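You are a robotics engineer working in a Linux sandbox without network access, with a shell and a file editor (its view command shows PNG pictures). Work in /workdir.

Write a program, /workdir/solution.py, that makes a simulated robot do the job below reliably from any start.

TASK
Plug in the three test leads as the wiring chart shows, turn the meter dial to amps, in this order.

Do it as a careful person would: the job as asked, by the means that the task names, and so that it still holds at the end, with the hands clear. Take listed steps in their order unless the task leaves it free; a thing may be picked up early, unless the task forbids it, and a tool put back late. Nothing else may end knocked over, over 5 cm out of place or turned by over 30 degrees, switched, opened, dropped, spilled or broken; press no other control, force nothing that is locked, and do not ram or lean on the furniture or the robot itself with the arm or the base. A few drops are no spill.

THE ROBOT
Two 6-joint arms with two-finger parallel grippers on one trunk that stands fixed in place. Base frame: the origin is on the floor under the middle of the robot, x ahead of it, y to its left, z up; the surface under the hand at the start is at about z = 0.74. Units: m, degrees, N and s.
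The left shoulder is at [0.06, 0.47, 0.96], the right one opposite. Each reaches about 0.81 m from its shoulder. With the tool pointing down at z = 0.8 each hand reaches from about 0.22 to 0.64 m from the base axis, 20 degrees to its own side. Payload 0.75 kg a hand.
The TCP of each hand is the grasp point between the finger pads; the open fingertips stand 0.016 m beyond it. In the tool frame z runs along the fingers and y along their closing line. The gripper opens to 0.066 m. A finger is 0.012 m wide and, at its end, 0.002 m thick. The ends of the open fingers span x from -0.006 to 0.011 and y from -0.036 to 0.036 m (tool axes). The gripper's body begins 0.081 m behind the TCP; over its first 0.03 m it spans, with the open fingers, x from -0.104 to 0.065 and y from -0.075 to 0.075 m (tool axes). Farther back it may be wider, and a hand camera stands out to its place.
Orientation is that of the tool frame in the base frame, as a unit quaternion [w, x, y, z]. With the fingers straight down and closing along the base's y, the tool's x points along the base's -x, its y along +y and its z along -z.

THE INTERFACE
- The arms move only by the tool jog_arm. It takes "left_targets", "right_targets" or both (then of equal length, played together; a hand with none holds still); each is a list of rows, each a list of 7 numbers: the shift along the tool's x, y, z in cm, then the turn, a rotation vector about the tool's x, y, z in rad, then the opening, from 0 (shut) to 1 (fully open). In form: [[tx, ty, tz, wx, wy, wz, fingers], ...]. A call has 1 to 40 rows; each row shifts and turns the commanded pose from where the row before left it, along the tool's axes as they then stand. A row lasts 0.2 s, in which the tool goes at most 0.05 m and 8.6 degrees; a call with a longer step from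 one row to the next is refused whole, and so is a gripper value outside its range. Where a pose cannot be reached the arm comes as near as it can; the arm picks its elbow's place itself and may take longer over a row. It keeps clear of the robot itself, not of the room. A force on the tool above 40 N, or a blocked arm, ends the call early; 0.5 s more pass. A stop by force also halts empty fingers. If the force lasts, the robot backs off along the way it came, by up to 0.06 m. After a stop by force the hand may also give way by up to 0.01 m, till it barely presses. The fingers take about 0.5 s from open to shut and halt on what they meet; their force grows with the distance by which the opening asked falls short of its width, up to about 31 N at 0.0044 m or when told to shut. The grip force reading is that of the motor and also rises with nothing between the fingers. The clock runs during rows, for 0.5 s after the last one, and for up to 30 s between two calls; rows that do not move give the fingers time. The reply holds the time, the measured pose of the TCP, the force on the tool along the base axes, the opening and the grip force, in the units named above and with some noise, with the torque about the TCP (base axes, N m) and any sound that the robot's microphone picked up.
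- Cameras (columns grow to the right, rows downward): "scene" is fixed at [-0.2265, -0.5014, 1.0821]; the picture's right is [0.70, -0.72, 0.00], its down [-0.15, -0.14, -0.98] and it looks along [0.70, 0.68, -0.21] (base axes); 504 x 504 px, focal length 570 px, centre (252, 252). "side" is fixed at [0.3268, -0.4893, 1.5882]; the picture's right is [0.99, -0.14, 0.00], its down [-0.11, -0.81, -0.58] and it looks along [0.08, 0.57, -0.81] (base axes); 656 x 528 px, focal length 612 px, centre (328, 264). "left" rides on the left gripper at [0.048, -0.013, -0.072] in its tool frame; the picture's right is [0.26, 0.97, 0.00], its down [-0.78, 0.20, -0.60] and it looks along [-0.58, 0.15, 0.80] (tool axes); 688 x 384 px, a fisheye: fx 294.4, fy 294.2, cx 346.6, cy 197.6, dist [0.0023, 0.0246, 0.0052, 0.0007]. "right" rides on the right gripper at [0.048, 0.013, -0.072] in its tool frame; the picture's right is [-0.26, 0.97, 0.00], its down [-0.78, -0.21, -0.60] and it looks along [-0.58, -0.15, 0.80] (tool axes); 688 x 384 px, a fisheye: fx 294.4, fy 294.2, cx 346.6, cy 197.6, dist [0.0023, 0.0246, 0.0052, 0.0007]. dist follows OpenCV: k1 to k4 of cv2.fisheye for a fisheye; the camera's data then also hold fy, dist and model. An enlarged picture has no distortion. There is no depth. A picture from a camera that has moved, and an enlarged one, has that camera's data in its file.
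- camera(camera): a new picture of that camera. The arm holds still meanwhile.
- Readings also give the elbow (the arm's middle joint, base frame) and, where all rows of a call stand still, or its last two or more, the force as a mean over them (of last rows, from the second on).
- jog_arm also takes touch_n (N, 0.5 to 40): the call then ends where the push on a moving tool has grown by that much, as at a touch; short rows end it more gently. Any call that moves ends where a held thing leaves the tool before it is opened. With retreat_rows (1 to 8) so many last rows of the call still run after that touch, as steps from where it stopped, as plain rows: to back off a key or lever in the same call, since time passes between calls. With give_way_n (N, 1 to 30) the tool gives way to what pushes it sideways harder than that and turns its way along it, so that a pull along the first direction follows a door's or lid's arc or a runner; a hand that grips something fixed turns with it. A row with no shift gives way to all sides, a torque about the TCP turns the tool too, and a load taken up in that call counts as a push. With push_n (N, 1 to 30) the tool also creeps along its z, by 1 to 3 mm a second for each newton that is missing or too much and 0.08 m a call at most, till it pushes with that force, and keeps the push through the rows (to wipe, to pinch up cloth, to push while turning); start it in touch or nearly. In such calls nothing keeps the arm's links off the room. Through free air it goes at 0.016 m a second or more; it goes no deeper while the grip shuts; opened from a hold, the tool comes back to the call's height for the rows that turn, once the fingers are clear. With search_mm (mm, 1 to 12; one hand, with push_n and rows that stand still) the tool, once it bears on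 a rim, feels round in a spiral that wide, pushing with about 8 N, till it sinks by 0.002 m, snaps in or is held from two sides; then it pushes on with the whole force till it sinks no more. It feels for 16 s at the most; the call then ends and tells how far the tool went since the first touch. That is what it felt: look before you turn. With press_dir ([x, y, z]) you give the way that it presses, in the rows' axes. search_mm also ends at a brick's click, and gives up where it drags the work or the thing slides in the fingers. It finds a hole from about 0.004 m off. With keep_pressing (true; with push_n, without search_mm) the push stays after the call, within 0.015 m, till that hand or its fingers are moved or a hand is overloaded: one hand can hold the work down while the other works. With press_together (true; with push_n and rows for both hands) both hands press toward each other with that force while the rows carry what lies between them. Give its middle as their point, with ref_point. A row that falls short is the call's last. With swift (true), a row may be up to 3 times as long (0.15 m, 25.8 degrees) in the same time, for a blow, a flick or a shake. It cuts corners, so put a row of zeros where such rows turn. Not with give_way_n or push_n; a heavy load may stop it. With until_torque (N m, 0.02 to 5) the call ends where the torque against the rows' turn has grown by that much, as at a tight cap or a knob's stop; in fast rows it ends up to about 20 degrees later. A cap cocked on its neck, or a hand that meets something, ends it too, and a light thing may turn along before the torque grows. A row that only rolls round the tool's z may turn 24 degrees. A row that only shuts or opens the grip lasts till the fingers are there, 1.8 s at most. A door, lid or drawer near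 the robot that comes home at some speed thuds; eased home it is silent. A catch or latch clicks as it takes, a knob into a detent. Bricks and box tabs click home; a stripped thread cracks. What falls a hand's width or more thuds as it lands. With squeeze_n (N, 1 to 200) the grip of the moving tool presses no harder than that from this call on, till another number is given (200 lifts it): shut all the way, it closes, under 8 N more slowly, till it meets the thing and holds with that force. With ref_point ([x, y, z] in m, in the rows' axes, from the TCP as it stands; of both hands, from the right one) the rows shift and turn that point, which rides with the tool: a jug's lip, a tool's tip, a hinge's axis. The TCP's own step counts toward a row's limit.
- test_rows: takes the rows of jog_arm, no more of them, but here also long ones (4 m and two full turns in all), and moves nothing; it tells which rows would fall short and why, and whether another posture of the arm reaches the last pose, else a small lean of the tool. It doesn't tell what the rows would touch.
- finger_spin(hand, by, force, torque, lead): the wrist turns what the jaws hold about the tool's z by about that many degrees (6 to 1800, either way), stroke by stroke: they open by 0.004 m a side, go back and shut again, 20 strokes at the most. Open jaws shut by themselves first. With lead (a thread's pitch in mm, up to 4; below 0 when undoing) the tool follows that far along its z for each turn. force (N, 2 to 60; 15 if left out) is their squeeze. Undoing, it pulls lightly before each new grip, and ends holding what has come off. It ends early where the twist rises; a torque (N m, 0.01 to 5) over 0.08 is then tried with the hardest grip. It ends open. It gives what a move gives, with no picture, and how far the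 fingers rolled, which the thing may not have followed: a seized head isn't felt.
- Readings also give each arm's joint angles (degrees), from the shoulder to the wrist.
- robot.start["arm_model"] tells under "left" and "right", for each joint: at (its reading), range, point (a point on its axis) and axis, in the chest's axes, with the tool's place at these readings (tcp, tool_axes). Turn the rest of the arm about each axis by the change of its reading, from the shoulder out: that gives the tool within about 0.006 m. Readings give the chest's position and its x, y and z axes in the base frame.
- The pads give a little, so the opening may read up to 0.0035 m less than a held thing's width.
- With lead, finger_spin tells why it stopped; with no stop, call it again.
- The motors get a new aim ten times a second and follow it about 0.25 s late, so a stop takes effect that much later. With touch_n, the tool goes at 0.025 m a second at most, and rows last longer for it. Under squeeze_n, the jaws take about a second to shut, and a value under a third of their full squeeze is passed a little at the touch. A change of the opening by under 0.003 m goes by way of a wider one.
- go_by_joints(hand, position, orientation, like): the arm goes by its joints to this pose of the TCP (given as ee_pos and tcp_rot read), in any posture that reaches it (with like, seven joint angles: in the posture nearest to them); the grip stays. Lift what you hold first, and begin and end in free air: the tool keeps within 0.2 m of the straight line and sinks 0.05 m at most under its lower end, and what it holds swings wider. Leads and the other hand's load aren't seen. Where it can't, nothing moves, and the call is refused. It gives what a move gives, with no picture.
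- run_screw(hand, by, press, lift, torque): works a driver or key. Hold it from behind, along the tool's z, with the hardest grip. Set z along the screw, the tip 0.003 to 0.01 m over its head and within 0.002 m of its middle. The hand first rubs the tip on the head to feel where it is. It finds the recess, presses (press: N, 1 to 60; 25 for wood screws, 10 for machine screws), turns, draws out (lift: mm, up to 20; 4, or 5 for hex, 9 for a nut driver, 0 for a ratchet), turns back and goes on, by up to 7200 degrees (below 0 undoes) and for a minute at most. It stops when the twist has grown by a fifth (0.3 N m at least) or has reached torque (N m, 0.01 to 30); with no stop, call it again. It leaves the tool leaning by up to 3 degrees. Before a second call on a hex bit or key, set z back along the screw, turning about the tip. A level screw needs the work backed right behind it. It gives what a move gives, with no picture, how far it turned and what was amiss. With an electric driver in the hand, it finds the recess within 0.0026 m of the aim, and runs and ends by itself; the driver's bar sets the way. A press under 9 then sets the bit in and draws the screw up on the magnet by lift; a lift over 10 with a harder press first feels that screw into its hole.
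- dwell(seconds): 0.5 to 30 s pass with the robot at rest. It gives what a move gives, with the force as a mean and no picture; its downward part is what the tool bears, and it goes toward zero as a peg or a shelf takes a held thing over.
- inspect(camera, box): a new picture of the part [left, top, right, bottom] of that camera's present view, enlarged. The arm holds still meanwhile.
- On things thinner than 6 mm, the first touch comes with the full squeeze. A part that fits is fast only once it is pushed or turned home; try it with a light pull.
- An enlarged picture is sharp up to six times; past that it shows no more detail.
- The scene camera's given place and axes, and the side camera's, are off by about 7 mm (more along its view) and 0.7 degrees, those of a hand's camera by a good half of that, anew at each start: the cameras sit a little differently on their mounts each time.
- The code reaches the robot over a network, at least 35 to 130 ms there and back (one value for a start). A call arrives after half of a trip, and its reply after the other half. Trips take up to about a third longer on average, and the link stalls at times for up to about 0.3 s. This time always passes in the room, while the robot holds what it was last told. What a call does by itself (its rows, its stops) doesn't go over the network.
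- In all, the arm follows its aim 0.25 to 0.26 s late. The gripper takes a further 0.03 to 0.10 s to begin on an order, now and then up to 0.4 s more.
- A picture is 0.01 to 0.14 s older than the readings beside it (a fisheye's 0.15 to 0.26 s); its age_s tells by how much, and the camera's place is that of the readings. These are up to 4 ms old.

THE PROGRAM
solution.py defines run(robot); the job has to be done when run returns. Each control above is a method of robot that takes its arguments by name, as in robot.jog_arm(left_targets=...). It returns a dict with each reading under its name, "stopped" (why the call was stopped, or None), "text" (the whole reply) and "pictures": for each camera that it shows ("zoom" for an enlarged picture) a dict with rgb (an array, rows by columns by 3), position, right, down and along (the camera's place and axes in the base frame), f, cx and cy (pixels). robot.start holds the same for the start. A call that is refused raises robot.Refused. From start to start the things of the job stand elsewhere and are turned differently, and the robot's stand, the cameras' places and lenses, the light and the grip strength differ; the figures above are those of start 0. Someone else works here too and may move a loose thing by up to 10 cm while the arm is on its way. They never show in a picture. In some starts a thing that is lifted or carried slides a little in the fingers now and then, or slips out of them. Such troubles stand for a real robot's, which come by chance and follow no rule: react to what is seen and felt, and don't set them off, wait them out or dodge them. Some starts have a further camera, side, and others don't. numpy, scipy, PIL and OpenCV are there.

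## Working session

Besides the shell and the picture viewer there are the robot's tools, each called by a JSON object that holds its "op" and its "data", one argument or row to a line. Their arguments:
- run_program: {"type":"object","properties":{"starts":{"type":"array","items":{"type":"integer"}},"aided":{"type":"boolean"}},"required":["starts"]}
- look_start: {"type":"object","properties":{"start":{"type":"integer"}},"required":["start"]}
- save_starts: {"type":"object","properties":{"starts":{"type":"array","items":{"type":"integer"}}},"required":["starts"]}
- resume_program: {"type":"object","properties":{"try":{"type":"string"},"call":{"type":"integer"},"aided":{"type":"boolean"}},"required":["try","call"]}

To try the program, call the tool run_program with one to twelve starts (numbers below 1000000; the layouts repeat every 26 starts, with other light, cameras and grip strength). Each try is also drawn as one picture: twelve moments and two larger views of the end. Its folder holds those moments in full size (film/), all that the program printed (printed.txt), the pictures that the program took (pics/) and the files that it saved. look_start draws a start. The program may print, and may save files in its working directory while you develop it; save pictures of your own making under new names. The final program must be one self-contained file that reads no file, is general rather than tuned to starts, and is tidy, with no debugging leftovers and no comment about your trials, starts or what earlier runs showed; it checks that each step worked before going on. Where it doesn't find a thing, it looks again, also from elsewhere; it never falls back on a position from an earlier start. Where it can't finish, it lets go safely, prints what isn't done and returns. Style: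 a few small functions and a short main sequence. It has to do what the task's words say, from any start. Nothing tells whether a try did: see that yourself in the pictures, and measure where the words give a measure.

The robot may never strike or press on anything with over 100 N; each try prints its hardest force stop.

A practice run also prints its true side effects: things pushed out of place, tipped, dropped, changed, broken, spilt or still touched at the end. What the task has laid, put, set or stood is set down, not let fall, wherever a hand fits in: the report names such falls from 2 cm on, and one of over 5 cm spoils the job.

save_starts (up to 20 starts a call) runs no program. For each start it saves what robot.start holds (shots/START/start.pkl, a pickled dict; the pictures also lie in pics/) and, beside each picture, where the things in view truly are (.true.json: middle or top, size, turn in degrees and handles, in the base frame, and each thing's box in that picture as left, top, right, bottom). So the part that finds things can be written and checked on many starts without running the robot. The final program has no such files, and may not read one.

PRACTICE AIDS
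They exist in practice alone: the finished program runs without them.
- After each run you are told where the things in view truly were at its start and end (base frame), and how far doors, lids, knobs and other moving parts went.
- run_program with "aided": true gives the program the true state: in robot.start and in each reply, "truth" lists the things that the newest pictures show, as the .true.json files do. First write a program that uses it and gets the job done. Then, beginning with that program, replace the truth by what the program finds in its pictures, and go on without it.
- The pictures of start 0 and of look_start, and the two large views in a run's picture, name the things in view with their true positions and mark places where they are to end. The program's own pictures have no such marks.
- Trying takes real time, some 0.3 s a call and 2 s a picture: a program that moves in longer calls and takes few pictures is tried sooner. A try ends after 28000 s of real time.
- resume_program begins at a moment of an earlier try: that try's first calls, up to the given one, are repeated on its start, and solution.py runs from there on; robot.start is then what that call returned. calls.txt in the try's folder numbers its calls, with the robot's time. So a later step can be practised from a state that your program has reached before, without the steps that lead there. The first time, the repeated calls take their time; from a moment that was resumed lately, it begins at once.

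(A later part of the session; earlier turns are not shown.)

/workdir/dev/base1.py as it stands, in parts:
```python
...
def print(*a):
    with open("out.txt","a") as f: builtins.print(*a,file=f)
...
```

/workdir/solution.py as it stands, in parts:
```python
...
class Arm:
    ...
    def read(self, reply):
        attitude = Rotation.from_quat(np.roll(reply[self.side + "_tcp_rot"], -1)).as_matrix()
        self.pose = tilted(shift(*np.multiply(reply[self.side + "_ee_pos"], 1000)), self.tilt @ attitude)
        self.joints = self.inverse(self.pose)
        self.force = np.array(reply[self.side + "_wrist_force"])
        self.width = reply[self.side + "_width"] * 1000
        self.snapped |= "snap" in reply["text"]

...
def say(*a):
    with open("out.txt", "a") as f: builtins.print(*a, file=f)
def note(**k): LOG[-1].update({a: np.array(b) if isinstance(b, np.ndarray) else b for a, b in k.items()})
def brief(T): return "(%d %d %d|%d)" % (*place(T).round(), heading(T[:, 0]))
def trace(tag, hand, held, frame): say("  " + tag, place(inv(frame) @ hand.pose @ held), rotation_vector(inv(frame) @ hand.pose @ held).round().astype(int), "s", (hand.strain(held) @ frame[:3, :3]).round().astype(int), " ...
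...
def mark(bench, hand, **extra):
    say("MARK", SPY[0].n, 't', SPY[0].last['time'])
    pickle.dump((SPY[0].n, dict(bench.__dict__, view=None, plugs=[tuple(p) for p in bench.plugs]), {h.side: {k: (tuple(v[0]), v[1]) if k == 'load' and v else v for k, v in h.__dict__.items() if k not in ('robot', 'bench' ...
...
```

```bash
cd /workdir && cat src/p1_geom.py src/p2_arm.py
```

```text
"""Plug in the three test leads as the wiring chart shows, then turn the meter's dial to amps.

Lengths are in mm and angles in degrees. A pose is a 4 x 4 matrix in the base frame.
"""
import collections
import contextlib
import itertools

import cv2
import numpy as np
from numpy.linalg import inv, norm
from scipy.spatial.transform import Rotation

# ---------------------------------------------------------------- geometry


def shift(x=0.0, y=0.0, z=0.0):
    pose = np.eye(4)
    pose[:3, 3] = x, y, z
    return pose


def turn(x=0.0, y=0.0, z=0.0):
    """The pose that turns by this rotation vector."""
    pose = np.eye(4)
    pose[:3, :3] = cv2.Rodrigues(np.radians([x, y, z]))[0]
    return pose


def place(pose):
    return pose[:3, 3]


def tilted(pose, rotation):
    """The pose turned on the spot."""
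    pose = pose.copy()
    pose[:3, :3] = rotation @ pose[:3, :3]
    return pose


def raised(pose, height):
    return shift(z=max(0, height - pose[2, 3])) @ pose


def distance(first, second):
    return norm(place(first) - place(second))


def carry(pose, points):
    return np.asarray(points, float) @ pose[:3, :3].T + pose[:3, 3]


def rotation_vector(pose):
    return Rotation.from_matrix(pose[:3, :3]).as_rotvec(degrees=True)


def heading(vector):
    return np.degrees(np.arctan2(vector[1], vector[0]))


def grid(*ranges):
    return np.array(list(itertools.product(*ranges)), float)


def discounted(value, noise):
    """A measured value, drawn towards zero where it is no greater than the noise."""
    return value ** 3 / (value ** 2 + noise ** 2)


class Trouble(Exception):
    """A step didn't work."""


# ---------------------------------------------------------------- the arms

UPPER_ARM, FOREARM, HAND, ELBOW_BEND = 305.8, 300.0, 199.8, 11.23
LONGEST_SPAN = 590.0  # from shoulder to wrist; a straighter arm takes its own friction for a load
JOINT_RANGE = np.array([[-60, -100, 20, -173, 6, -173], [120, 68.5, 175, 173, 124, 173]])
JOINT_RESERVE = np.array([5, 5, 20, 14, 10, 14])
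FRICTION_LAG = np.array([[-0.15, -1.5, -0.4, -0.3, -0.3, -0.3], [0.15, 0.7, 0.4, 0.3, 0.3, 0.3]])
LAG_SPREAD = np.array([0.5, 1.4, 0.8, 0.15, 0.25, 0.15])
REVERSAL_DOUBT = np.array([0.06, 0.44, 0.16, 0.3, 0.15, 0.2])
SOFTNESS = np.array([0.33, 0.22, 0.2, 0.35, 0.35, 0.35])  # degrees that a joint yields for each N m
FULL_OPENING = 66.0


class Arm:
    """One arm, commanded joint by joint so that each joint's friction can be allowed for."""

    def __init__(self, robot, side):
        self.robot, self.side = robot, side
        self.sign = 1 if side == "right" else -1
        self.shoulder = np.array([60.0, -470.0 * self.sign, 960.0])
        self.lag = FRICTION_LAG.copy()  # command minus joint, while it moves backwards and forwards
        self.way = np.zeros(6)  # the way in which each joint moved last
        self.sag = np.zeros(6)  # any further lag that the joints show in free air
        self.tilt = np.eye(3)  # the hand's true attitude against its reading
        self.adrift = False  # whether the arm's aim may differ from the command kept here
        self.snapped = False  # whether a plug was heard to snap home
        self.read(robot.start)
        self.command, self.opening = self.joints, self.width

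    def forward(self, joints, as_read=False):
        waist, shoulder, elbow, twist, pitch, roll = joints
        pose = (shift(*self.shoulder) @ turn(z=self.sign * waist) @ turn(y=shoulder + ELBOW_BEND)
                @ shift(z=UPPER_ARM) @ turn(y=elbow - ELBOW_BEND - 90) @ shift(x=FOREARM)
                @ turn(x=self.sign * twist) @ turn(y=pitch + 90) @ turn(z=self.sign * roll) @ shift(z=HAND))
        return pose if as_read else tilted(pose, self.tilt)

    def inverse(self, pose, longest=UPPER_ARM + FOREARM - 0.01):
        pose = tilted(pose, self.tilt.T)
        wrist = place(pose) - HAND * pose[:3, 2] - self.shoulder
        span = np.clip(norm(wrist), 50, longest)
        rise = np.degrees(np.arcsin(wrist[2] / norm(wrist)))
        upper, fore = (np.degrees(np.arccos((a * a + span * span - b * b) / (2 * a * span)))
                       for a, b in ((UPPER_ARM, FOREARM), (FOREARM, UPPER_ARM)))
        shoulder = 90 - rise - upper - ELBOW_BEND
        hand = turn(y=rise - fore) @ turn(z=-heading(wrist)) @ pose
        return np.array([self.sign * heading(wrist), shoulder, fore - rise + 90 - shoulder,
                         self.sign * heading([-hand[2, 2], hand[1, 2]]),
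                         np.degrees(np.arccos(np.clip(hand[0, 2], -1, 1))),
                         self.sign * heading([-hand[0, 0], hand[0, 1]])])

    def jacobian(self, joints, held=np.eye(4)):
        """Shift and turn of a held frame for one degree of each joint."""
        pose = self.forward(joints) @ held
        moved = [self.forward(joints + change) @ held for change in np.eye(6) * 0.01]
        spins = [(other[:3, :3] @ pose[:3, :3].T)[[2, 0, 1], [1, 2, 0]] for other in moved]
        return np.c_[[place(other) - place(pose) for other in moved], np.degrees(spins)].T / 0.01

    def slack(self, pose):
        """How far the joints stay from their limits at this pose; below zero if it is out of easy reach."""
        joints = self.inverse(pose)
        return (np.minimum(joints - JOINT_RANGE[0], JOINT_RANGE[1] - joints) - JOINT_RESERVE).min()

    def turns_short_way(self, start, goal):
        halfway = self.forward((self.inverse(start) + self.inverse(goal)) / 2)
        return halfway[:, 1] @ (start + goal)[:, 1] > 0

    def level(self, seen, true):
        """Learn the hand's tilt from a known direction; returns the correction for what was seen."""
        fix = turn(*np.degrees(np.cross(seen, true) / norm(seen) / norm(true)))
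        fix = shift(*place(self.pose)) @ fix @ shift(*-place(self.pose))
        self.tilt, self.pose = fix[:3, :3] @ self.tilt, fix @ self.pose
        return fix

    def forget_tilt(self):
        self.tilt, self.pose = np.eye(3), tilted(self.pose, self.tilt.T)

    def read(self, reply):
        attitude = Rotation.from_quat(np.roll(reply[self.side + "_tcp_rot"], -1)).as_matrix()
        self.pose = tilted(shift(*np.multiply(reply[self.side + "_ee_pos"], 1000)), self.tilt @ attitude)
        self.joints = self.inverse(self.pose)
        self.force = np.array(reply[self.side + "_wrist_force"])
        self.width = reply[self.side + "_width"] * 1000
        self.snapped |= "snap" in reply["text"]

    def play(self, commands, rest=1):
        """Send joint commands as rows, with some rows of rest after them."""
        path = [self.command]
        for command in commands:
            jump = inv(self.forward(path[-1])) @ self.forward(command)
            count = int(max(norm(place(jump)) / 42, norm(rotation_vector(jump)) / 7.5, norm(command - path[-1]) / 15)) + 1
            path += list(np.linspace(path[-1], command, count + 1)[1:])
        path = path[1:] + path[-1:] * rest
        while path:
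            poses = [self.forward(joints, as_read=True) for joints in [self.command] + path[:40]]
            rows = [[*place(step) / 10, *np.radians(rotation_vector(step)), min(self.opening / FULL_OPENING, 1)]
                    for step in inv(poses[:-1]) @ poses[1:]]
            reply = self.robot.jog_arm(**{self.side + "_targets": np.array(rows).tolist()})
            self.read(reply)
            self.command, done = path[len(rows) - 1], len(rows)
            CALLS.append((SPY[0].n, self.side, self.command.copy(), self.joints, self.way, self.force, reply[self.side + "_wrist_torque"]))  #D
            if self.opening > 0 and "left the tool" in (reply["stopped"] or ""):  # Open fingers merely brushed something.
                self.command, done = self.joints, np.argmin(norm(path[:40] - self.joints, axis=1))
            elif reply["stopped"] or "out of reach" in reply["text"]:
                self.command, self.way = self.joints, np.zeros(6)
                self.adrift |= not reply["stopped"]
                raise Trouble(f"the {self.side} arm stopped early")
            path = path[done:]

    def rebase(self):
        """Give the arm its present pose as an absolute aim, since rows only ever add to the last aim."""
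        self.relax()
        pose = self.forward(self.joints, as_read=True)
        with contextlib.suppress(self.robot.Refused):
            reply = self.robot.go_by_joints(hand=self.side, position=(place(pose) / 1000).tolist(),
                                            orientation=np.roll(Rotation.from_matrix(pose[:3, :3]).as_quat(), 1).tolist())
            self.command, self.adrift = self.joints, False
            self.read(reply)

    def grip(self, opening):
        self.opening = opening
        self.play([])

    def relax(self):
        """Stop pressing on whatever the hand touches."""
        self.way = np.zeros(6)
        self.play([self.joints + self.lag.mean(0)], rest=0)

    def lead(self):
        """By how much the commands must lead the joints to keep them moving their present way."""
        return np.where(self.way == 0, self.lag.mean(0), np.where(self.way < 0, *self.lag))

    def line(self, start, goal, step=30):
        """Joints along a straight path of the fingers, while the wrist's joints turn evenly."""
        first, last = (np.clip(self.inverse(pose, LONGEST_SPAN), *JOINT_RANGE) for pose in (start, goal))
        start, goal = place(self.forward(first)), place(self.forward(last))
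        count = int(max(norm(goal - start) / step, norm(last - first) / 7)) + 2
        path = np.linspace(first, last, count)[1:]
        for joints, point in zip(path, np.linspace(start, goal, count)[1:]):
            slope = self.jacobian(joints)[:3, :3]
            for _ in range(6):
                change = 0.6 * np.linalg.solve(slope.T @ slope + 0.3 * np.eye(3), slope.T @ (point - place(self.forward(joints))))
                if joints[2] + change[2] > min(first[2], last[2], 45) - 2:
                    joints[:3] += change
        return path

    def move(self, *goals, step=30):
        """Go through these poses in straight lines, in free air."""
        commands, before = [], self.joints
        for start, goal in zip([self.pose, *goals], goals):
            for joints in self.line(start, goal, step):
                self.way = np.where(abs(joints - before) > 0.1, np.sign(joints - before), self.way)
                commands.append(joints + self.lead())
                before = joints
        self.play(commands)
        lag = np.clip(self.command - self.joints, FRICTION_LAG - LAG_SPREAD, FRICTION_LAG + LAG_SPREAD)
        self.lag = np.where([self.way < 0, self.way > 0], lag, self.lag)
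        self.tare()
        say("   lag", (self.command - self.joints).round(2).tolist(), "way", self.way.astype(int).tolist(), "miss", place(self.pose) - place(goals[-1]))  #D

    def nudge(self, held, goal, axis):
        """Bring a held frame close to the goal, most of all across the axis, reversing few joints."""
        pose = self.pose @ held
        weight = np.eye(6) * 0.5
        weight[:3, :3] = 2 * np.eye(3) - 1.3 * np.outer(axis, axis)
        miss = weight @ np.r_[place(goal) - place(pose), rotation_vector(goal @ inv(pose))]
        slope = weight @ self.jacobian(self.joints, held)
        doubt = (REVERSAL_DOUBT * norm(slope, axis=0)) ** 2
        choices = [np.linalg.solve(part.T @ part + 0.15 * np.eye(6), part.T @ miss)
                   for part in slope * grid(*[(0, 1)] * 6)[:, None]]
        change = min(choices, key=lambda c: norm(slope @ c - miss) ** 2 + doubt @ (c * self.way < 0))
        turning = (change != 0) & (np.sign(change) != self.way)
        lead = self.lead()
        self.way = np.where(turning, np.sign(change), self.way)
        self.play([self.command + self.lead() - lead + change], rest=0)

    def tare(self):
        self.sag = self.command - self.lead() - self.joints

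    def strain(self, held):
        """How far the commanded place of a held frame lies beyond where it has got to."""
        return place(self.forward(self.command - self.lead() - self.sag) @ held) - place(self.pose @ held)

    def press(self, held, goal, force):
        """Keep a held frame at the goal, bearing with this force along its x axis."""
        torques = np.degrees(self.jacobian(self.joints, held)[:3].T @ goal[:3, 0]) * force / 1000
        self.play([self.inverse(goal @ inv(held)) + self.lead() + self.sag + SOFTNESS * torques], rest=0)
```

```bash
cd /workdir && cat src/p3_vision.py src/p4_bench.py
```

```text
# ---------------------------------------------------------------- what the things look like

GREEN, ORANGE, BRASS, WHITE = (75, 130, 100), (190, 90, 25), (170, 135, 60), (205, 200, 190)
GREY, LIGHT, DARK, BLUE = (62, 62, 64), (140, 145, 130), (35, 34, 32), (75, 90, 105)
COLOURS = {"black": (40, 40, 40), "yellow": (190, 155, 30), "red": (165, 40, 38)}
SOCKETS = {"supply": {"-": (-30, 38), "GND": (0, 38), "+": (30, 38)},
           "jig": {"-": (-20, -42), "+": (20, -42)},
           "meter": {"A": (-26, -68), "COM": (0, -68), "V": (26, -68)}}
CIRCLE = np.array([turn(z=angle)[:3, 0] for angle in range(0, 360, 10)])
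BALL = np.vstack([carry(turn(x=angle), CIRCLE[::3]) for angle in range(0, 180, 30)])


def patch(colour, left, right, bottom, top, heights=(0,)):
    return [(colour, grid((left, right), (bottom, top), heights))]


def disc(colour, x, y, radius, z=0):
    return [(colour, CIRCLE * radius + (x, y, z))]


def cross(colour, x, y):
    return patch(colour, x - 3.8, x + 3.8, y - 0.8, y + 0.8) + patch(colour, x - 0.8, x + 0.8, y - 3.8, y + 3.8)


def sockets(device, colours, line):
    return [part for centre, colour in zip(SOCKETS[device].values(), colours)
            for paint, radius in ((line, 8.55), (colour, 8.15), (line, 3.25), (DARK, 2.7))
            for part in disc(paint, *centre, radius)]


def cone(*rings):
    return np.vstack([carry(shift(x) @ turn(y=90), CIRCLE * radius) for x, radius in rings])


def rounded(corners, radius):
    return (corners[:, None] + BALL * radius).reshape(-1, 3)


# A look is the colour behind a thing, the part of its x-y plane that is compared, and its convex parts.
Look = collections.namedtuple("Look", "ground window parts")
FACES = {
    "supply": Look(GREEN, (-54, 54, 0, 138),
                   patch(LIGHT, -50.5, 50.5, 2, 135) + patch(DARK, -43.7, 43.7, 76, 117)
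                   + patch(BLUE, -42.5, 42.5, 123.5, 129.5) + disc(DARK, -24, 63.7, 6.2) + disc(DARK, 24, 63.7, 6.2)
                   + patch(DARK, -33.5, -26.6, 22.5, 25.7) + cross(DARK, 30, 21.8)
                   + sockets("supply", (DARK, (35, 110, 50), COLOURS["red"]), (100, 105, 100))),
    "jig": Look(GREEN, (-52, 52, -58, 62),
                patch(GREY, -47.5, 47.5, -59, 59, (0, -30)) + patch((20, 80, 30), -31, 31, -8, 37, (2,))
                + patch(LIGHT, -28, -1, 10, 33, (4,)) + patch(BRASS, -42, 42, -5, 3, (4, 8))
                + patch(LIGHT, -37, 37, 49, 55.4) + patch(WHITE, -40.7, -33.8, -40.8, -37.5) + cross(WHITE, 36.9, -41.4)
                + sockets("jig", (DARK, COLOURS["red"]), LIGHT)),
    "meter": Look(GREEN, (-50, 50, -90, 92),
                  patch(ORANGE, -47, 47, -91, 91, (-4, -36)) + patch(GREY, -41, 41, -85, 85)
                  + patch(LIGHT, -32.8, 32.8, 39.1, 71.3) + patch(LIGHT, -32.5, -1, 74.8, 81)
                  + sockets("meter", (COLOURS["red"], DARK, COLOURS["red"]), LIGHT)),
}
PIN = (165, 150, 125), cone((15, 1.9), (28.8, 1.9), (30.6, 1), (31, 0.3))
PLUGS = {name: Look(GREEN, (-37, 38, -13, 13),
                    [PIN, (colour, cone((-45, 1.8), (-27, 1.8))), (colour, cone((-27.3, 2.8), (-15, 4.5))),
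                     (colour, rounded(grid((-13, 13), (-4, 4), (-4, 4)), 2))])
         for name, colour in COLOURS.items()}
DIAL = Look(DARK, (-19, 19, -12, 12), patch(WHITE, 5, 18, -1.5, 1.5))
SOCKET_ROWS = {"supply": (-46, 46, 14, 74), "jig": (-46, 46, -56, -28), "meter": (-46, 46, -89, -56)}


def fingertips(opening):
    """The look of the fingers, from the middle between their ends."""
    half = opening / 2
    finger = np.vstack([grid((-5, 5), (half, half + 1.5), [0]), grid((-15, 15), (half, half + 11.5), [-40])])
    return Look(GREEN, (-20, 12, -half - 14, half + 14), [(DARK, finger), (DARK, finger * (1, -1, 1))])


# ---------------------------------------------------------------- seeing


def blur(image, sigma):
    return cv2.GaussianBlur(image, (0, 0), sigma)


def tones(rgb):
    """Brightness and two hues, on a scale on which shadows and colour casts are mere offsets."""
    return cv2.transform(np.log(np.float32(rgb) + 6), np.float32([[0.17, 0.17, 0.17], [1, -1, 0], [0, 0.6, -0.6]]))


def colour_masks(rgb):
    _, redness, yellowness = cv2.split(tones(rgb))
    return {"black": (abs(redness) < 0.18) & (yellowness < 0.15), "yellow": (abs(redness - 0.15) < 0.25) & (yellowness > 0.22),
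            "red": (redness > 0.35) & (yellowness < 0.22)}


def hues(rgb):
    """Colour without brightness, in which a shiny thing shows only by its outline."""
    return cv2.transform(np.float32(rgb), np.float32([[0, 0, 0], [1, -1, 0], [0, 0.5, -0.5]]) / 150)


def texture(tone):
    """A picture's edges, all brought to the same contrast."""
    band = blur(tone, 1.0) - blur(tone, 3.5)
    return band / np.sqrt(blur(np.einsum("ijk,ijk->ij", band, band), 5) + 0.03 ** 2)[..., None]


def best_fit(fits):
    return max(fits, key=lambda fit: fit[0])


class View:
    """An enlarged picture, in which things are found by comparing it with drawings of them."""

    def __init__(self, picture):
        self.palette = tones
        self.rgb = np.ascontiguousarray(picture["rgb"])
        self.pose = shift(*np.multiply(picture["position"], 1000))
        self.pose[:3, :3] = np.transpose([picture[axis] for axis in ("right", "down", "along")])
        self.lens = np.array([[picture["f"], 0, picture["cx"]], [0, picture["f"], picture["cy"]], [0, 0, 1]])
        self.whole = np.ones(self.rgb.shape[:2], np.uint8)
        self.softened = [self.rgb] + [blur(self.rgb, 0.8 * 2 ** level) for level in range(4)]

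    def unwarp(self, pose, window, cell):
        """What is seen in a window of the pose's x-y plane, and which cells are in the picture."""
        left, right, bottom, top = window
        seen = inv(self.pose) @ pose
        warp = self.lens @ seen[:3, [0, 1, 3]] @ [[cell, 0, left], [0, cell, bottom], [0, 0, 1]]
        level = int(np.clip(np.log2(cell * self.lens[0, 0] / norm(place(seen))) - 0.3, 0, 4))
        size = int((right - left) / cell), int((top - bottom) / cell)
        flags = cv2.WARP_INVERSE_MAP | cv2.INTER_LINEAR
        image = cv2.warpPerspective(self.softened[level], warp, size, flags=flags, borderMode=cv2.BORDER_REPLICATE)
        inside = cv2.warpPerspective(self.whole, warp, size, flags=flags)
        return image, cv2.erode(inside, np.ones((5, 5), np.uint8))

    def flatten(self, pose, window, cell):
        image, inside = self.unwarp(pose, window, cell)
        return texture(self.palette(image)) * inside[..., None], inside

    def draw(self, look, pose, cell):
        """The texture that flatten would give if the thing stood at this pose."""
        left, right, bottom, top = look.window
        size = int((right - left) / cell), int((top - bottom) / cell)
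        eye = place(inv(pose) @ self.pose)
        image = np.full((size[1] * 6, size[0] * 6, 3), look.ground, np.uint8)
        for colour, points in look.parts:
            flat = eye[:2] + (points - eye)[:, :2] * eye[2] / (eye[2] - points[:, 2:])
            corners = ((flat - (left, bottom)) / cell * 6 + 2.5) * 16
            cv2.fillConvexPoly(image, cv2.convexHull(np.int32(corners)), colour, shift=4)
        return texture(self.palette(cv2.resize(image, size, interpolation=cv2.INTER_AREA)))

    def search(self, look, guesses, reach, cell, count=1):
        """The best few places for the thing, with each guess slid about in its own x-y plane."""
        hits, steps = [], int(reach / cell)
        window = np.add(look.window, np.array([-1, 1, -1, 1]) * steps * cell)
        for guess in guesses:
            drawing = self.draw(look, guess, cell)
            match = cv2.matchTemplate(self.flatten(guess, window, cell)[0], drawing, cv2.TM_CCORR) / norm(drawing) ** 2
            for _ in range(count):
                _, score, _, spot = cv2.minMaxLoc(match)
                hits.append((score, guess @ shift(*(np.array(spot) - steps) * cell)))
                cv2.circle(match, spot, 12, -1, -1)
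        best = []
        for score, pose in sorted(hits, key=lambda hit: -hit[0]):
            if len(best) < count and all(distance(pose, other) > 20 for other in best):
                best.append(pose)
        return best

    def align(self, look, guess, cells, doubt=(20, 20, 20, 5, 5, 10)):
        """Refine a pose from coarse cells to fine ones; returns how well it fits (up to 1) and the pose."""
        pose, stiffness = guess, 3 / np.square(doubt)
        for cell in cells:
            for step in range(9):
                if step % 3 == 0:
                    drawing = self.draw(look, pose, cell)
                    energy = np.einsum("ijk,ijk->ij", drawing, drawing)
                    rows, columns = np.nonzero(blur(energy, 1.5) > 0.1)
                    points = np.c_[columns * cell + look.window[0], rows * cell + look.window[2], 0 * rows]
                    rays = points - place(inv(pose) @ self.pose)
                    along_y, along_x = (slope[rows, columns] / cell for slope in np.gradient(drawing, axis=(0, 1)))
                    along_z = -(along_x * rays[:, :1] + along_y * rays[:, 1:2]) / rays[:, 2:]
                    slides = np.stack([along_x, along_y, along_z], -1)
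                    slopes = np.concatenate([slides, np.radians(np.cross(points[:, None], slides))], -1).reshape(-1, 6)
                image, inside = self.flatten(pose, look.window, cell)
                both, own = (blur(np.einsum("ijk,ijk->ij", image, other), 3) for other in (drawing, image))
                likeness = np.clip(both / np.sqrt((own + 0.05) * (blur(energy, 3) + 0.05)), 0, 1)
                weighted = slopes.T * np.repeat((likeness ** 4 * inside)[rows, columns], 3)
                drift = inv(guess) @ pose
                pull = stiffness * np.r_[place(drift), rotation_vector(drift)]
                change = np.linalg.solve(weighted @ slopes + np.diag(stiffness),
                                         weighted @ (drawing - image)[rows, columns].ravel() - pull)
                pose = pose @ shift(*change[:3]) @ turn(*change[3:])
        return (likeness * energy).sum() / (energy * (0.5 + 0.5 * inside)).sum(), pose

    def ground(self, height):
        """Where the middle of the picture meets this height."""
        ray = self.pose[:3, :3] @ inv(self.lens) @ [self.rgb.shape[1] / 2, self.rgb.shape[0] / 2, 1]
        return place(self.pose) + ray * (height - self.pose[2, 3]) / ray[2]

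    def apart(self, first, second):
        """How far one pose lies beside the line of sight to another."""
        rays = [place(pose) - place(self.pose) for pose in (first, second)]
        return norm(np.cross(*rays)) / norm(rays[1])

    def colour(self, pose):
        """The name of the colour that a plug at this pose has."""
        pixels = carry(inv(self.pose) @ pose, grid(range(-10, 11, 2), (-2, 0, 2), [5])) @ self.lens.T
        columns, rows = np.int32(np.clip(pixels[:, :2] / pixels[:, 2:], 0, np.subtract(self.rgb.shape[1::-1], 1))).T
        masks = colour_masks([self.softened[1][rows, columns]])
        return max(masks, key=lambda name: masks[name].sum())

    def covered(self, pose):
        """The share of a plug's surroundings at this pose in which the green mat doesn't show."""
        image, inside = self.unwarp(pose, (-40, 36, -22, 22), 2)
        return 1 - np.mean((tones(image)[..., 1] < -0.2) * inside)

    def spots(self, colour, plane, reach):
        """The middles of those patches of this colour in a plane that have about the size of a plug."""
        image, inside = self.unwarp(plane, (-reach, reach, -reach, reach), 1)
        thick = cv2.distanceTransform(colour_masks(image)[colour] * inside, cv2.DIST_L2, 5) > 4
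        _, _, sizes, middles = cv2.connectedComponentsWithStats(np.uint8(thick))
        return [plane @ shift(*middle - reach) for size, middle in zip(sizes[:, -1], middles) if 40 < size < 500]


# ---------------------------------------------------------------- the bench, and how to reach things on it

TABLE = 740.0
UP = np.array([0.0, 0.0, 1.0])
BODIES = {"supply": ((-52, 0, -180), (52, 140, 0)), "jig": ((-48, -60, -30), (48, 60, 2)),
          "meter": ((-47, -91, -36), (47, 91, 2))}
STAND = ((-500, -420, 0), (186, 420, 835))
DIAL_TOP = shift(0, -12, 17)
PIN_TIP, PIN_LENGTH = shift(31), 16
HAND_POINTS = np.vstack(
    [grid((-x, x), (-y, y), [z]) for x, y, z in ((6, 11, 14), (11, 16, 0), (16, 20, -15), (21, 27, -30), (28, 37, -52))]
    + [grid((-20, 5, 30), range(-75, 76, 15), (-78, -103)), grid((40, 64), (-26, -9, 9, 26), (-73, -100)),
       grid((-108, -75, -45), (-21, 21), (-98, -130)), grid((-35, 35), (-35, 35), (-150, -200, -240))])
HAND_MARGINS = 0.06 * norm(HAND_POINTS - (0, 0, 14), axis=1)

Plug = collections.namedtuple("Plug", "score colour pose")
Hold = collections.namedtuple("Hold", "lean side yaw", defaults=(0, 0))


def grasp(lean, side=0, yaw=0, pitch=0):
    """The tool's pose on a plug whose pin points along x, with the fingertips down on the table.

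    The tool leans over the cable, so that its camera sees the pin. A plug with a pitch rests on its pin's tip.
    """
    depth = max(0, 0.65 * pitch - 4) / np.cos(np.radians(lean - pitch)) - 10 - abs(lean - pitch) / 12
    return shift(-5 - pitch / 8) @ turn(z=yaw) @ turn(x=side) @ turn(y=-lean) @ turn(x=180) @ shift(z=depth)


def pitch_of(plug):
    return np.degrees(np.arcsin(-plug[2, 0]))


def unrolled(plug):
    return shift(*place(plug)) @ turn(z=heading(plug[:, 0])) @ turn(y=pitch_of(plug))


def squared(hold):
    """The yaw that is left of a hold once the jaws have turned the plug square to themselves."""
    return 180 * round(hold.yaw / 180)


def above(tool, height):
    """The tool drawn back from a lying plug, which stays in sight between the fingers."""
    back = np.array([max(tool[2, 0], 0.15), 0, tool[2, 2]])
    return tool @ shift(*back * height / norm(back))


def facing(mouth, pin):
    """The tool drawn back from a socket, so that its camera sees the socket beyond the pin."""
    return mouth @ inv(pin) @ shift(*place(pin) - (44, 0, 85))


class Bench:
    """Where the devices and the loose plugs were last seen, and which sockets are filled."""

    def __init__(self):
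        self.faces, self.plugs, self.filled = {}, [], set()
        self.unseen = set(FACES)  # the devices that have to be looked for
        self.tried = collections.Counter()  # the arms and holds tried since the last plug went in
        self.fumbles = 0  # the grips that have failed in a row
        self.view = None  # the last look at the table

    def socket(self, device, name, bearing=0):
        """The frame of a socket's mouth, with x into the hole and z towards the hand."""
        return self.faces[device] @ shift(*SOCKETS[device][name]) @ turn(z=bearing) @ turn(y=90)

    def clearance(self, tool):
        boxes = [(np.eye(4), STAND)] + [(face, BODIES[device]) for device, face in self.faces.items()]
        boxes += [(self.socket(*socket), ((-65, -2, -2), (0, 2, 2))) for socket in self.filled]
        gaps = [np.where(HAND_POINTS[:, 2] < -60, carry(tool, HAND_POINTS)[:, 2] - TABLE, np.inf)]
        for pose, (low, high) in boxes:
            points = carry(inv(pose) @ tool, HAND_POINTS)
            outside = np.maximum(low - points, points - high)
            gaps.append(norm(np.maximum(outside, 0), axis=1) + np.minimum(outside.max(1), 0) - HAND_MARGINS)
        return np.min(gaps)

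    def ease(self, arm, tool, *approach):
        """Above zero if the arm can work at this pose, and the higher the more room it has."""
        slack, wrist_bend = arm.slack(tool), arm.inverse(tool)[4]
        return slack if slack < 0 else min(15, 2 * slack, wrist_bend / 2 - 7, *map(self.clearance, (tool, *approach)))

    def picks(self, arms, plug, leans, sides, yaws):
        """The arms and holds that can take a plug, each with its merit."""
        for arm, hold in itertools.product(arms, map(Hold._make, grid(leans, sides, yaws))):
            tool = plug @ grasp(*hold)
            ease = self.ease(arm, tool, above(tool, 40), above(tool, 80))
            stale = sum(count for (side, other), count in self.tried.items()
                        if side == arm.side and norm(np.subtract(other, hold)) < 12)
            if ease > 0:
                yield ease - 0.6 * abs(hold.side) - 0.25 * abs(hold.yaw - squared(hold)) - 6 * stale, arm, hold

    def best_bearing(self, arm, socket, hold):
        """From which side of a socket the hand works best; returns the merit and the bearing."""
        middle, span = (90, 30) if socket[0] == "supply" else (-90, 50)
        options = [(-np.inf, middle)]
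        for offset in range(-span, span + 1, 10):
            mouth, pin = self.socket(*socket, middle + offset), inv(hold) @ PIN_TIP
            ease = min(self.ease(arm, mouth @ shift(PIN_LENGTH) @ inv(pin)), self.ease(arm, facing(mouth, pin)) + 5)
            if ease > 0:
                options.append((ease - 5 * abs(offset) / span, middle + offset))
        return max(options)

    def good_enough(self, arms, socket):
        """The merit that a way of plugging in needs; it falls with each try."""
        best = max(self.best_bearing(arm, socket, grasp(40))[0] for arm in arms)
        return min(5, best - 3) - 2 * sum(self.tried.values())

    def plan_plugging(self, arms, plug, socket):
        """An arm and a hold with which the plug can be both picked up and pushed in, if there are any."""
        options, needed = [], self.good_enough(arms, socket)
        for arm, lean in itertools.product(arms, (40, 33, 26)):
            merit = self.best_bearing(arm, socket, grasp(lean))[0]
            if merit > needed:
                options += [(merit + 0.6 * lean + ease, arm, hold)
                            for ease, _, hold in self.picks([arm], plug, [lean], range(-14, 15, 7), range(-24, 25, 12))]
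        return best_fit(options)[1:] if options else None

    def free_spots(self, plug, anchor, view):
        """Poses for a plug on the table with their costs: best where the mat is bare and the lead can swing round flat."""
        front = min(self.socket(device, name)[0, 3] for device in SOCKETS for name in SOCKETS[device])
        right, left = self.faces["meter"][1, 3] - 90, self.faces["supply"][1, 3] + 100
        spots = []
        for x, y, swing in grid(np.arange(265, max(front - 60, 330), 25), np.arange(right, left, 25), range(-180, 180, 15)):
            spot = shift(x, y, TABLE + 6) @ turn(z=heading(plug[:, 0]) + swing)
            from_pivot = place(shift(150) @ inv(plug) @ spot)[:2]
            slack = np.interp(from_pivot[0], (50, 150), (1, 0.3))
            buckling = slack * abs(swing - heading(from_pivot)) / 5 + max(0, 110 - norm(from_pivot)) / 4
            if anchor is None or 110 < distance(spot, anchor) < 340:
                clutter = min(15, 200 * view.covered(spot)) if view else 0
                spots.append((abs(distance(spot, plug) - 50) / 25 + buckling + clutter, spot))
        return sorted(spots, key=lambda spot: spot[0])

    def plan_shifting(self, arms, plug, socket, anchor, view=None):
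        """An arm, a hold and the tool's pose for laying a plug where it can be taken up properly."""
        able = [arm for arm in arms if self.best_bearing(arm, socket, grasp(40))[0] > self.good_enough(arms, socket)]
        handy = list(itertools.islice(((cost, spot) for cost, spot in self.free_spots(plug, anchor, view)
                                       if any(arm.slack(spot @ grasp(40)) > 8 and self.clearance(spot @ grasp(40)) > 20
                                              for arm in able)), 150))
        picks = [*self.picks(arms, plug, range(-26, 41, 11), range(-20, 21, 10), range(-30, 31, 15)),
                 *self.picks(arms, plug, range(-26, 20, 11), range(-20, 21, 10), range(150, 211, 15))]
        options = []
        for merit, arm, hold in sorted(picks, key=lambda pick: -pick[0])[:40]:
            for cost, spot in handy:
                tool = spot @ grasp(hold.lean, 0, squared(hold))
                if self.ease(arm, tool) > 4 and arm.turns_short_way(plug @ grasp(*hold), tool):
                    options.append((merit - cost, arm, hold, tool))
                    break
        if not options:
            raise Trouble("a plug lies out of reach")
        return best_fit(options)[1:]
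```

```bash
cd /workdir && cat src/dbg.py; cat tools/build.sh tools/resume.sh tools/short.sh tools/seq.sh tools/ed.py; cat tools/ov.py
```

```text
# ================================================================ development aids
import builtins, pickle, time, traceback
np.set_printoptions(precision=1, suppress=True, linewidth=200)
LOG = []; SPY = []; CALLS = []
def say(*a):
    with open("out.txt", "a") as f: builtins.print(*a, file=f)
def note(**k): LOG[-1].update({a: np.array(b) if isinstance(b, np.ndarray) else b for a, b in k.items()})
def brief(T): return "(%d %d %d|%d)" % (*place(T).round(), heading(T[:, 0]))
def trace(tag, hand, held, frame): say("  " + tag, place(inv(frame) @ hand.pose @ held), rotation_vector(inv(frame) @ hand.pose @ held).round().astype(int), "s", (hand.strain(held) @ frame[:3, :3]).round().astype(int), "F", (-hand.force @ frame[:3, :3]).round().astype(int))
STATE = None
def mark(bench, hand, **extra):
    say("MARK", SPY[0].n, 't', SPY[0].last['time'])
    pickle.dump((SPY[0].n, dict(bench.__dict__, view=None, plugs=[tuple(p) for p in bench.plugs]), {h.side: {k: (tuple(v[0]), v[1]) if k == 'load' and v else v for k, v in h.__dict__.items() if k not in ('robot', 'bench', 'other')} for h in (hand, hand.other)}, hand.side, extra), open(f'state{SPY[0].n}.pkl', 'wb'))
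def restore(bench, hands):
    if STATE:
        import base64
        SPY[0].n, b, hs, side, extra = pickle.loads(base64.b64decode(STATE))
        bench.__dict__.update(b, plugs=[Plug(*p) for p in b['plugs']])
        for h in hands: h.__dict__.update(hs[h.side]); h.load = h.load and (Plug(*h.load[0]), h.load[1])
        if extra: plug_in(hands[side == 'right'], **extra)
class Spy:
    def __init__(s, robot):
        s.r = robot; s.Refused = robot.Refused; s.n = 0; s.t0 = time.time(); SPY.append(s)
        s.start = s.last = robot.start if 'time' in robot.start else robot.dwell(seconds=0.5)
    def __getattr__(s, name):
        def call(**k):
            if s.last['time'] > 1300: raise RuntimeError('too long')
            r = getattr(s.r, name)(**k); s.n += 1
            if 'time' in r:
                s.last = r; d = k.get('hand', 'left' if 'left_targets' in k else 'right')
                extra = [l for l in r['text'].split('\n') if l and not l.startswith(('time:', 'left_', 'right_', 'chest', 'stops so far', 'left joints', 'right joints'))]
                say(f"   #{s.n} {d[0]}{len(k.get(d+'_targets',[]))} t={r['time']} rt={time.time()-s.t0:.0f} p={np.multiply(r[d+'_ee_pos'],1000)} q={np.delete(r[d+'_joint angles'],2).round().astype(int)} F={np.array(r[d+'_wrist_force'])} w={r[d+'_width']*1000:.1f}")
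                if extra or r['stopped']: say(f"EVENT #{s.n}", r['stopped'] or '', [e for e in extra if e != r['stopped']])
            for key, p in r.get('pictures', {}).items():
                q = dict(p); q['rgb'] = None
                LOG.append(dict(n=s.n, key=key, args=k, pic=q, truth=r.get('truth'), state={a: b for a, b in s.last.items() if a not in ('pictures', 'text', 'truth')}))
                say(f"   #{s.n} pic")
            return r
        return call
_run = run
def run(robot):
    try: _run(Spy(robot))
    except Exception: say("CRASH", traceback.format_exc()[-700:])
    finally:
        say("END t", SPY[0].last['time'], "rt", round(time.time() - SPY[0].t0)); pickle.dump(LOG, open('log.pkl', 'wb')); pickle.dump(CALLS, open('calls.pkl', 'wb'))
cd /workdir; cat src/p[0-9]*.py src/dbg.py $@ > solution.py; python3 -c "import ast;ast.parse(open('solution.py').read())"
# usage: resume.sh RUN CALL : builds a solution.py that starts from that mark
cd /workdir; echo "STATE = '$(base64 -w0 runs/$1*/state$2.pkl)'" > /tmp/state.py; sh tools/build.sh /tmp/state.py
for d in /workdir/runs/$1*; do echo "== $d"; grep "^PICK\|^SHIFT\|^TROUBLE\|^LOW\|^PITCH\|^REGRIP\|^CRASH\|^END\|^ALL\|^touch\|^dial\|False\|^EVENT.*stopped\|^EVENT.*thud\|Error" $d/out.txt | sed "s/[(),']//g; s/  */ /g" | cut -c1-130; done
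# usage: seq.sh RUN FROM TO : the log between two calls, without the moves
awk -v a=$2 -v b=$3 '/^   #/{n=substr($1,2)+0} n>=a&&n<=b' /workdir/runs/$1*/out.txt | grep -v "^   #[0-9]* [lr]\|^   lag\|^   faces\|^MARK${4:+\|$4}" | sed "s/  */ /g" | cut -c1-170
import re,sys
def sub(f,a,b,n=1):
    p='/workdir/src/'+f; s=open(p).read()
    assert s.count(a)>=1,(f,a[:60])
    assert n==0 or s.count(a)==n,(f,a[:60],s.count(a))
    open(p,'w').write(s.replace(a,b))
def fn(f,name,new,indent=''):
    """replace a whole def"""
    p='/workdir/src/'+f; s=open(p).read()
    m=re.search(r'^'+indent+r'def '+name+r'\(.*?(?=\n+(?:'+(indent+r'def |' if indent else '')+r'[^\s])|\n*\Z)',s,re.S|re.M)
    assert m,(f,name)
    open(p,'w').write(s[:m.start()]+new.strip('\n')+s[m.end():])
# usage: ov.py RUN cols size n n n ...   overlays of the logged fits
from lib import *
run=glob.glob('runs/'+sys.argv[1]+'*')[0]; cols=int(sys.argv[2]); size=int(sys.argv[3]); ns=sys.argv[4:]
ims=[]
E={l['n']:l for l in entries(run)}
for a in ns:
    raw=a.endswith('r'); full=a.endswith('f'); n=int(a.rstrip('rf'))
    l=E[n]; v=view(l); v.pose=l.get('pose',v.pose); it=[]
    if 'plug' in l: it.append((PLUGS[l['colour']],l['plug']))
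    if 'pin' in l: it.append((PLUGS['red'],l['tool']@l['pin']@inv(PIN_TIP)))
    if 'face' in l: it.append((FACES[l['socket'][0]],l['face']))
    if 'dial' in l: it.append((DIAL,l['dial']))
    crop=None if full or not it else 1.3
    if raw: it=[(it[0][0]._replace(parts=[]),it[0][1])]
    im=overlay(v,it,crop,size,1.4)
    cv2.putText(im,str(n),(5,15),0,.5,(0,255,255)); ims.append(im)
while len(ims)%cols: ims.append(0*ims[0])
cv2.imwrite('v/o.png',np.vstack([np.hstack(ims[i:i+cols]) for i in range(0,len(ims),cols)]))
```

```bash
cd /workdir && cat > tools/final.sh <<'EOF'
cd /workdir; cat src/p[0-9]*.py | grep -v '#D$' | python3 -c "import sys;print(sys.stdin.read().rstrip('\n'))" > solution.py; python3 -c "import ast;ast.parse(open('solution.py').read())"; wc -l solution.py; grep -n "say(\|note(\|mark(\|trace(\|SPY\|brief(" solution.py
EOF
cp tools/ed.py /tmp/ed.py; sh tools/short.sh 038_start106 | tail -30; python3 tools/ov.py 038_start106 3 500 365f 367f 379f
```

```text
== /workdir/runs/038_start106
PICK black 302 185 741|109 left for supply - [40. 0. 0.]
SHIFT black 427 -172 738|-90 right to 315 49 757|-150 [-26. 0. 0.]
PICK black 318 67 744|-176 left for jig - [40. 0. 24.]
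SHIFT yellow 388 345 747|87 left to 382 -100 757|-47 [29. 0. 0.]
PICK yellow 378 -79 742|-95 left for meter COM [40. -7. 0.]
PITCH 18 [0.58 0.43 0.62 0.64]
PITCH 19 [0.57 0.45 0.63 0.63]
PITCH 19 [0.58 0.46 0.61 0.6]
SHIFT yellow 377 -70 745|-170 right to 318 -79 756|129 [-4. 0. 0.]
PICK yellow 312 -103 751|156 right for jig + [ 40. 0. -24.]
PICK red 253 -276 738|-85 right for meter A [ 40. -7. -24.]
PICK red 229 246 741|97 left for supply + [40. 14. 24.]
dial 0.67 moved [ 8.9 -22.7 -13.9] [-1. -3.1 0.9] angle 0
dial 0.66 moved [-1.3 -0.5 1.6] [0. 0.4 0.4] angle 0
dial 0.69 moved [-0.8 0.4 -0.6] [-0.3 -0.2 -0.6] angle 129
TROUBLE #367 the dials pointer doesnt show
TROUBLE #379 the dials pointer doesnt show
TROUBLE #391 the dials pointer doesnt show
TROUBLE #403 the dials pointer doesnt show
TROUBLE #415 the dials pointer doesnt show
TROUBLE #427 the dials pointer doesnt show
TROUBLE #439 the dials pointer doesnt show
TROUBLE #451 the dials pointer doesnt show
TROUBLE #463 the dials pointer doesnt show
END t 907.5 rt 1100
```

View /workdir/v/o.png

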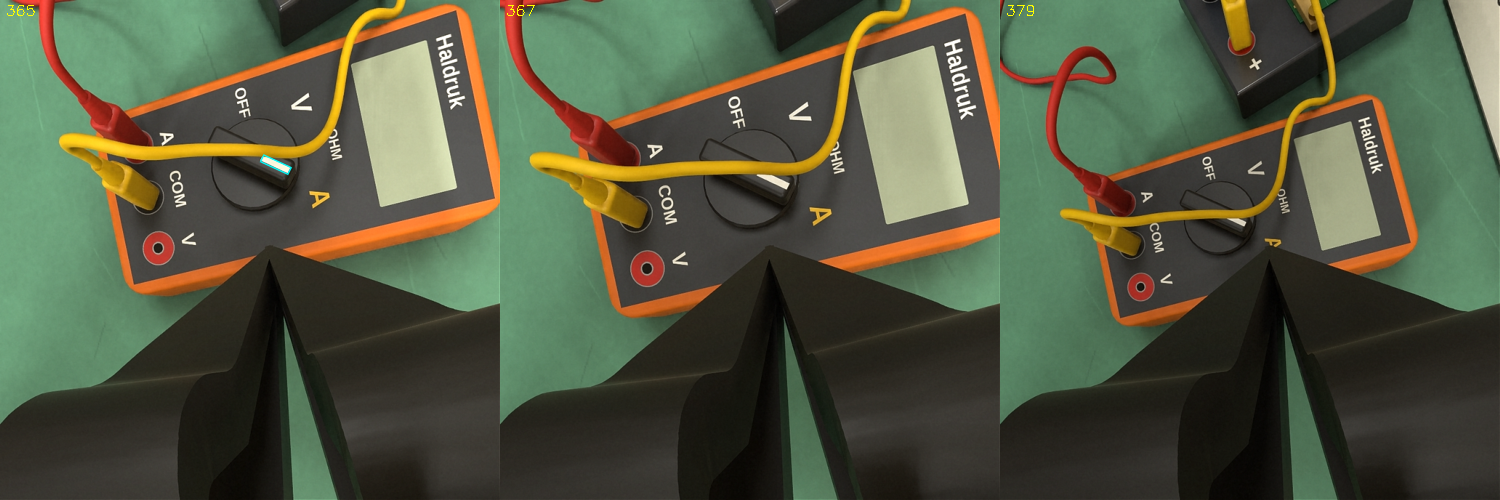

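```bash
cd /workdir && sh tools/seq.sh 038_start106 340 380; grep -h "^dial" runs/03[68]_*/out.txt | awk '{print $NF}' | sort -n | uniq -c; grep -h "^EVENT" runs/038_start97/out.txt | tail -8
```

```text
 #343 pic
 hole supply - 0.2498079545747096
 hole supply + 0.2119679219287556
LOOK left [579.7 196.7] {'supply': '(580 216 740|-61)'} []
 #345 pic
 hole meter A 0.037052989710121664
 hole jig + 0.1438422249341693
 hole jig - 0.07315976614229693
 hole meter COM 0.0804570881088175
LOOK left [603.4 31.4] {'jig': '(605 31 770|-75)', 'meter': '(543 -104 776|-88)'} ['yellow 0.01 (655 -45 723|170)']
 #348 pic
dial 0.67 moved [ 8.9 -22.7 -13.9] [-1. -3.1 0.9] angle 0
 #350 pic
dial 0.66 moved [-1.3 -0.5 1.6] [0. 0.4 0.4] angle 0
at dial 0 [ 9.3 10.8 -2.8] [27. 49. 71. 38. 53. 93.]
 turn -19.0 [12.6 7.1 -4.5] [ 0.4 -1.4 -0.5] [-11.6 -6.6 5.1]
 turn -4.0 [13.7 7.3 -6.3] [ 0.2 -1.7 0.9] [-10.6 -4.5 2.1]
 turn 11.0 [15. 6.3 -6.3] [ 1.1 -0.8 2.2] [-14.2 -6.8 2.1]
 turn 26.0 [14.9 7.6 -5.1] [1. 0.3 2.3] [-13.1 -6.1 3.4]
EVENT #356 ['heard: click']
 turn 41.0 [14. 9.1 -4.8] [-0.6 1.6 2.1] [-14.3 -7.1 3.2]
 turn 56.0 [11.8 11.4 -4.4] [-4.9 3.8 1.5] [-4.8 -5.3 2. ]
EVENT #358 ['heard: click']
 turn 71.0 [16.3 3.5 -5.3] [-1.3 1.2 1.8] [-9.9 -7.1 2.6]
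 turn 86.0 [15.8 6.9 -6.2] [0.5 1.4 3. ] [-17.1 -9.2 2.6]
 turn 101.0 [15.3 6.9 -5. ] [1.8 1.1 3.1] [-16.1 -8.8 2. ]
 turn 116.0 [13.1 5.8 -4.7] [0.6 0.4 2.9] [-10.7 -6.1 4.2]
 turn 131.0 [14.3 7.4 -5.4] [1.2 0.5 3.3] [-13.7 -7.7 4.1]
EVENT #363 ['heard: click']
 turn 146.0 [12.6 8.9 -6.1] [1.9 2.9 4.5] [-14.7 -10.8 4.5]
 #365 pic
dial 0.69 moved [-0.8 0.4 -0.6] [-0.3 -0.2 -0.6] angle 129
 #367 pic
TROUBLE #367 the dial's pointer doesn't show
 #374 pic
 hole supply - 0.21419248896508486
 hole supply + 0.1610043688479986
LOOK left [580. 215.5] {'supply': '(581 215 740|-61)'} []
 #376 pic
 hole meter A 0.03665172408312615
 hole jig + 0.13105141154233574
 hole jig - 0.08494148129597687
 hole meter COM 0.10189328688927604
LOOK left [604.7 31.2] {'jig': '(604 31 770|-75)', 'meter': '(542 -103 776|-89)'} []
 #379 pic
TROUBLE #379 the dial's pointer doesn't show
      1 -3
     19 0
      1 2.999999999999998
      1 2.9999999999999987
      1 2.999999999999999
      1 2.9999999999999996
      2 3
      1 4.7697431395599295e-15
      1 5.752351818182416e-15
      1 6.285541386246989e-15
      1 6.351086086642054e-15
      1 6.6390031051164905e-15
      1 6.686087571773714e-15
      1 6.8037856821524765e-15
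      1 6.824054363239647e-15
      1 6.9584486411615026e-15
      1 7.0579126391414675e-15
      1 7.14441504005423e-15
      1 7.173161732155308e-15
      1 7.236356391331113e-15
      1 7.330319144361203e-15
      1 7.551632881658952e-15
      1 7.666882575740478e-15
      1 8.271780777126341e-15
      1 8.664947209245295e-15
      1 54.0
      1 56.99999999999999
      1 126
      4 129
      1 132
      1 132.0
     11 135
     10 135.0
EVENT #149  ['heard: snap']
EVENT #204  ['heard: snap']
EVENT #246  ['heard: snap']
EVENT #289  ['heard: snap']
EVENT #329  ['heard: snap']
EVENT #349  ['heard: click']
EVENT #352  ['heard: click']
EVENT #355  ['heard: click']
```

```bash
cd /workdir && python3 tools/ov.py 038_start103 4 450 257f 285f 301f 335f && cp v/o.png v/o1.png && python3 tools/ov.py 038_start102 4 450 133f 135f 137f 139f 2>&1 | tail -1; sh tools/seq.sh 038_start102 125 150; grep "#14[0-2] " runs/038_start102/out.txt
```

```text
KeyError: 133
 push 7 [ 6.9 0.4 -1.4] [-1 -2 0] s [13 4 6] F [7 5 2]
 push 9 [ 8.8 0.3 -1.5] [-1 -2 0] s [18 5 8] F [11 4 1]
 push 11 [ 9.7 -0.1 -1.1] [0 0 0] s [23 7 10] F [13 6 3]
 push 13 [10.4 -0.5 -1.1] [-1 0 0] s [27 8 11] F [15 0 -5]
EVENT #129 ['heard: snap']
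 push 15 [15.9 -0.8 -0.7] [0 3 0] s [26 11 12] F [13 7 2]
RESULT ('jig', '+') True
 #135 pic
mount right 0.51 [-2.6 1.1 6.9]
LOOK right [ 506.6 -235.2] {'meter': '(601 -124 776|-78)'} ['yellow 0.24 (524 -215 751|-55)']
PICK yellow (524 -215 751|-55) right for ('meter', 'COM') [40. 0. 12.]
 #137 pic
mount right 0.55 [-4.2 1.5 7.4]
sight yellow 0.77 (526 -217 747|-55) [ 3.1 1.3 -3.4] [0.1 0.1 0.6]
 #139 pic
sight yellow 0.8 (527 -215 746|-54) [-1.2 1.9 -1.5] [0.1 0. 0.1]
tilt [ 1.7 -0.7 0. ]
EVENT #141 stopped in row 1 (right hand): the force on the tool passed its limit at 40 N (the readings are from after the stop); the commanded pose is now the measured on
TROUBLE #141 the right arm stopped early
 #148 pic
 hole jig + 0.09497933652563421
 hole supply - 0.28224049193710676
 hole jig - 0.07965226310955043
LOOK left [494.2 179.2] {'supply': '(494 177 740|-78)', 'jig': '(575 5 770|-76)'} []
   #140 r3 t=222.4 rt=379 p=[ 519.2 -206.7  780.8] q=[ 44  50  75 -47  64 -68] F=[-26.4 -20.1  18. ] w=23.3
   #141 r1 t=223.4 rt=380 p=[ 518.6 -206.6  781.4] q=[ 44  51  74 -47  65 -68] F=[1.1 5.4 4.1] w=24.8
EVENT #141 stopped in row 1 (right hand): the force on the tool passed its limit at 40 N (the readings are from after the stop); the commanded pose is now the measured one []
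TROUBLE #141 the right arm stopped early
   #142 r1 t=224.1 rt=381 p=[ 517.8 -207.2  781.8] q=[ 44  51  75 -47  65 -68] F=[-2.2  2.8  6.1] w=29.2
```

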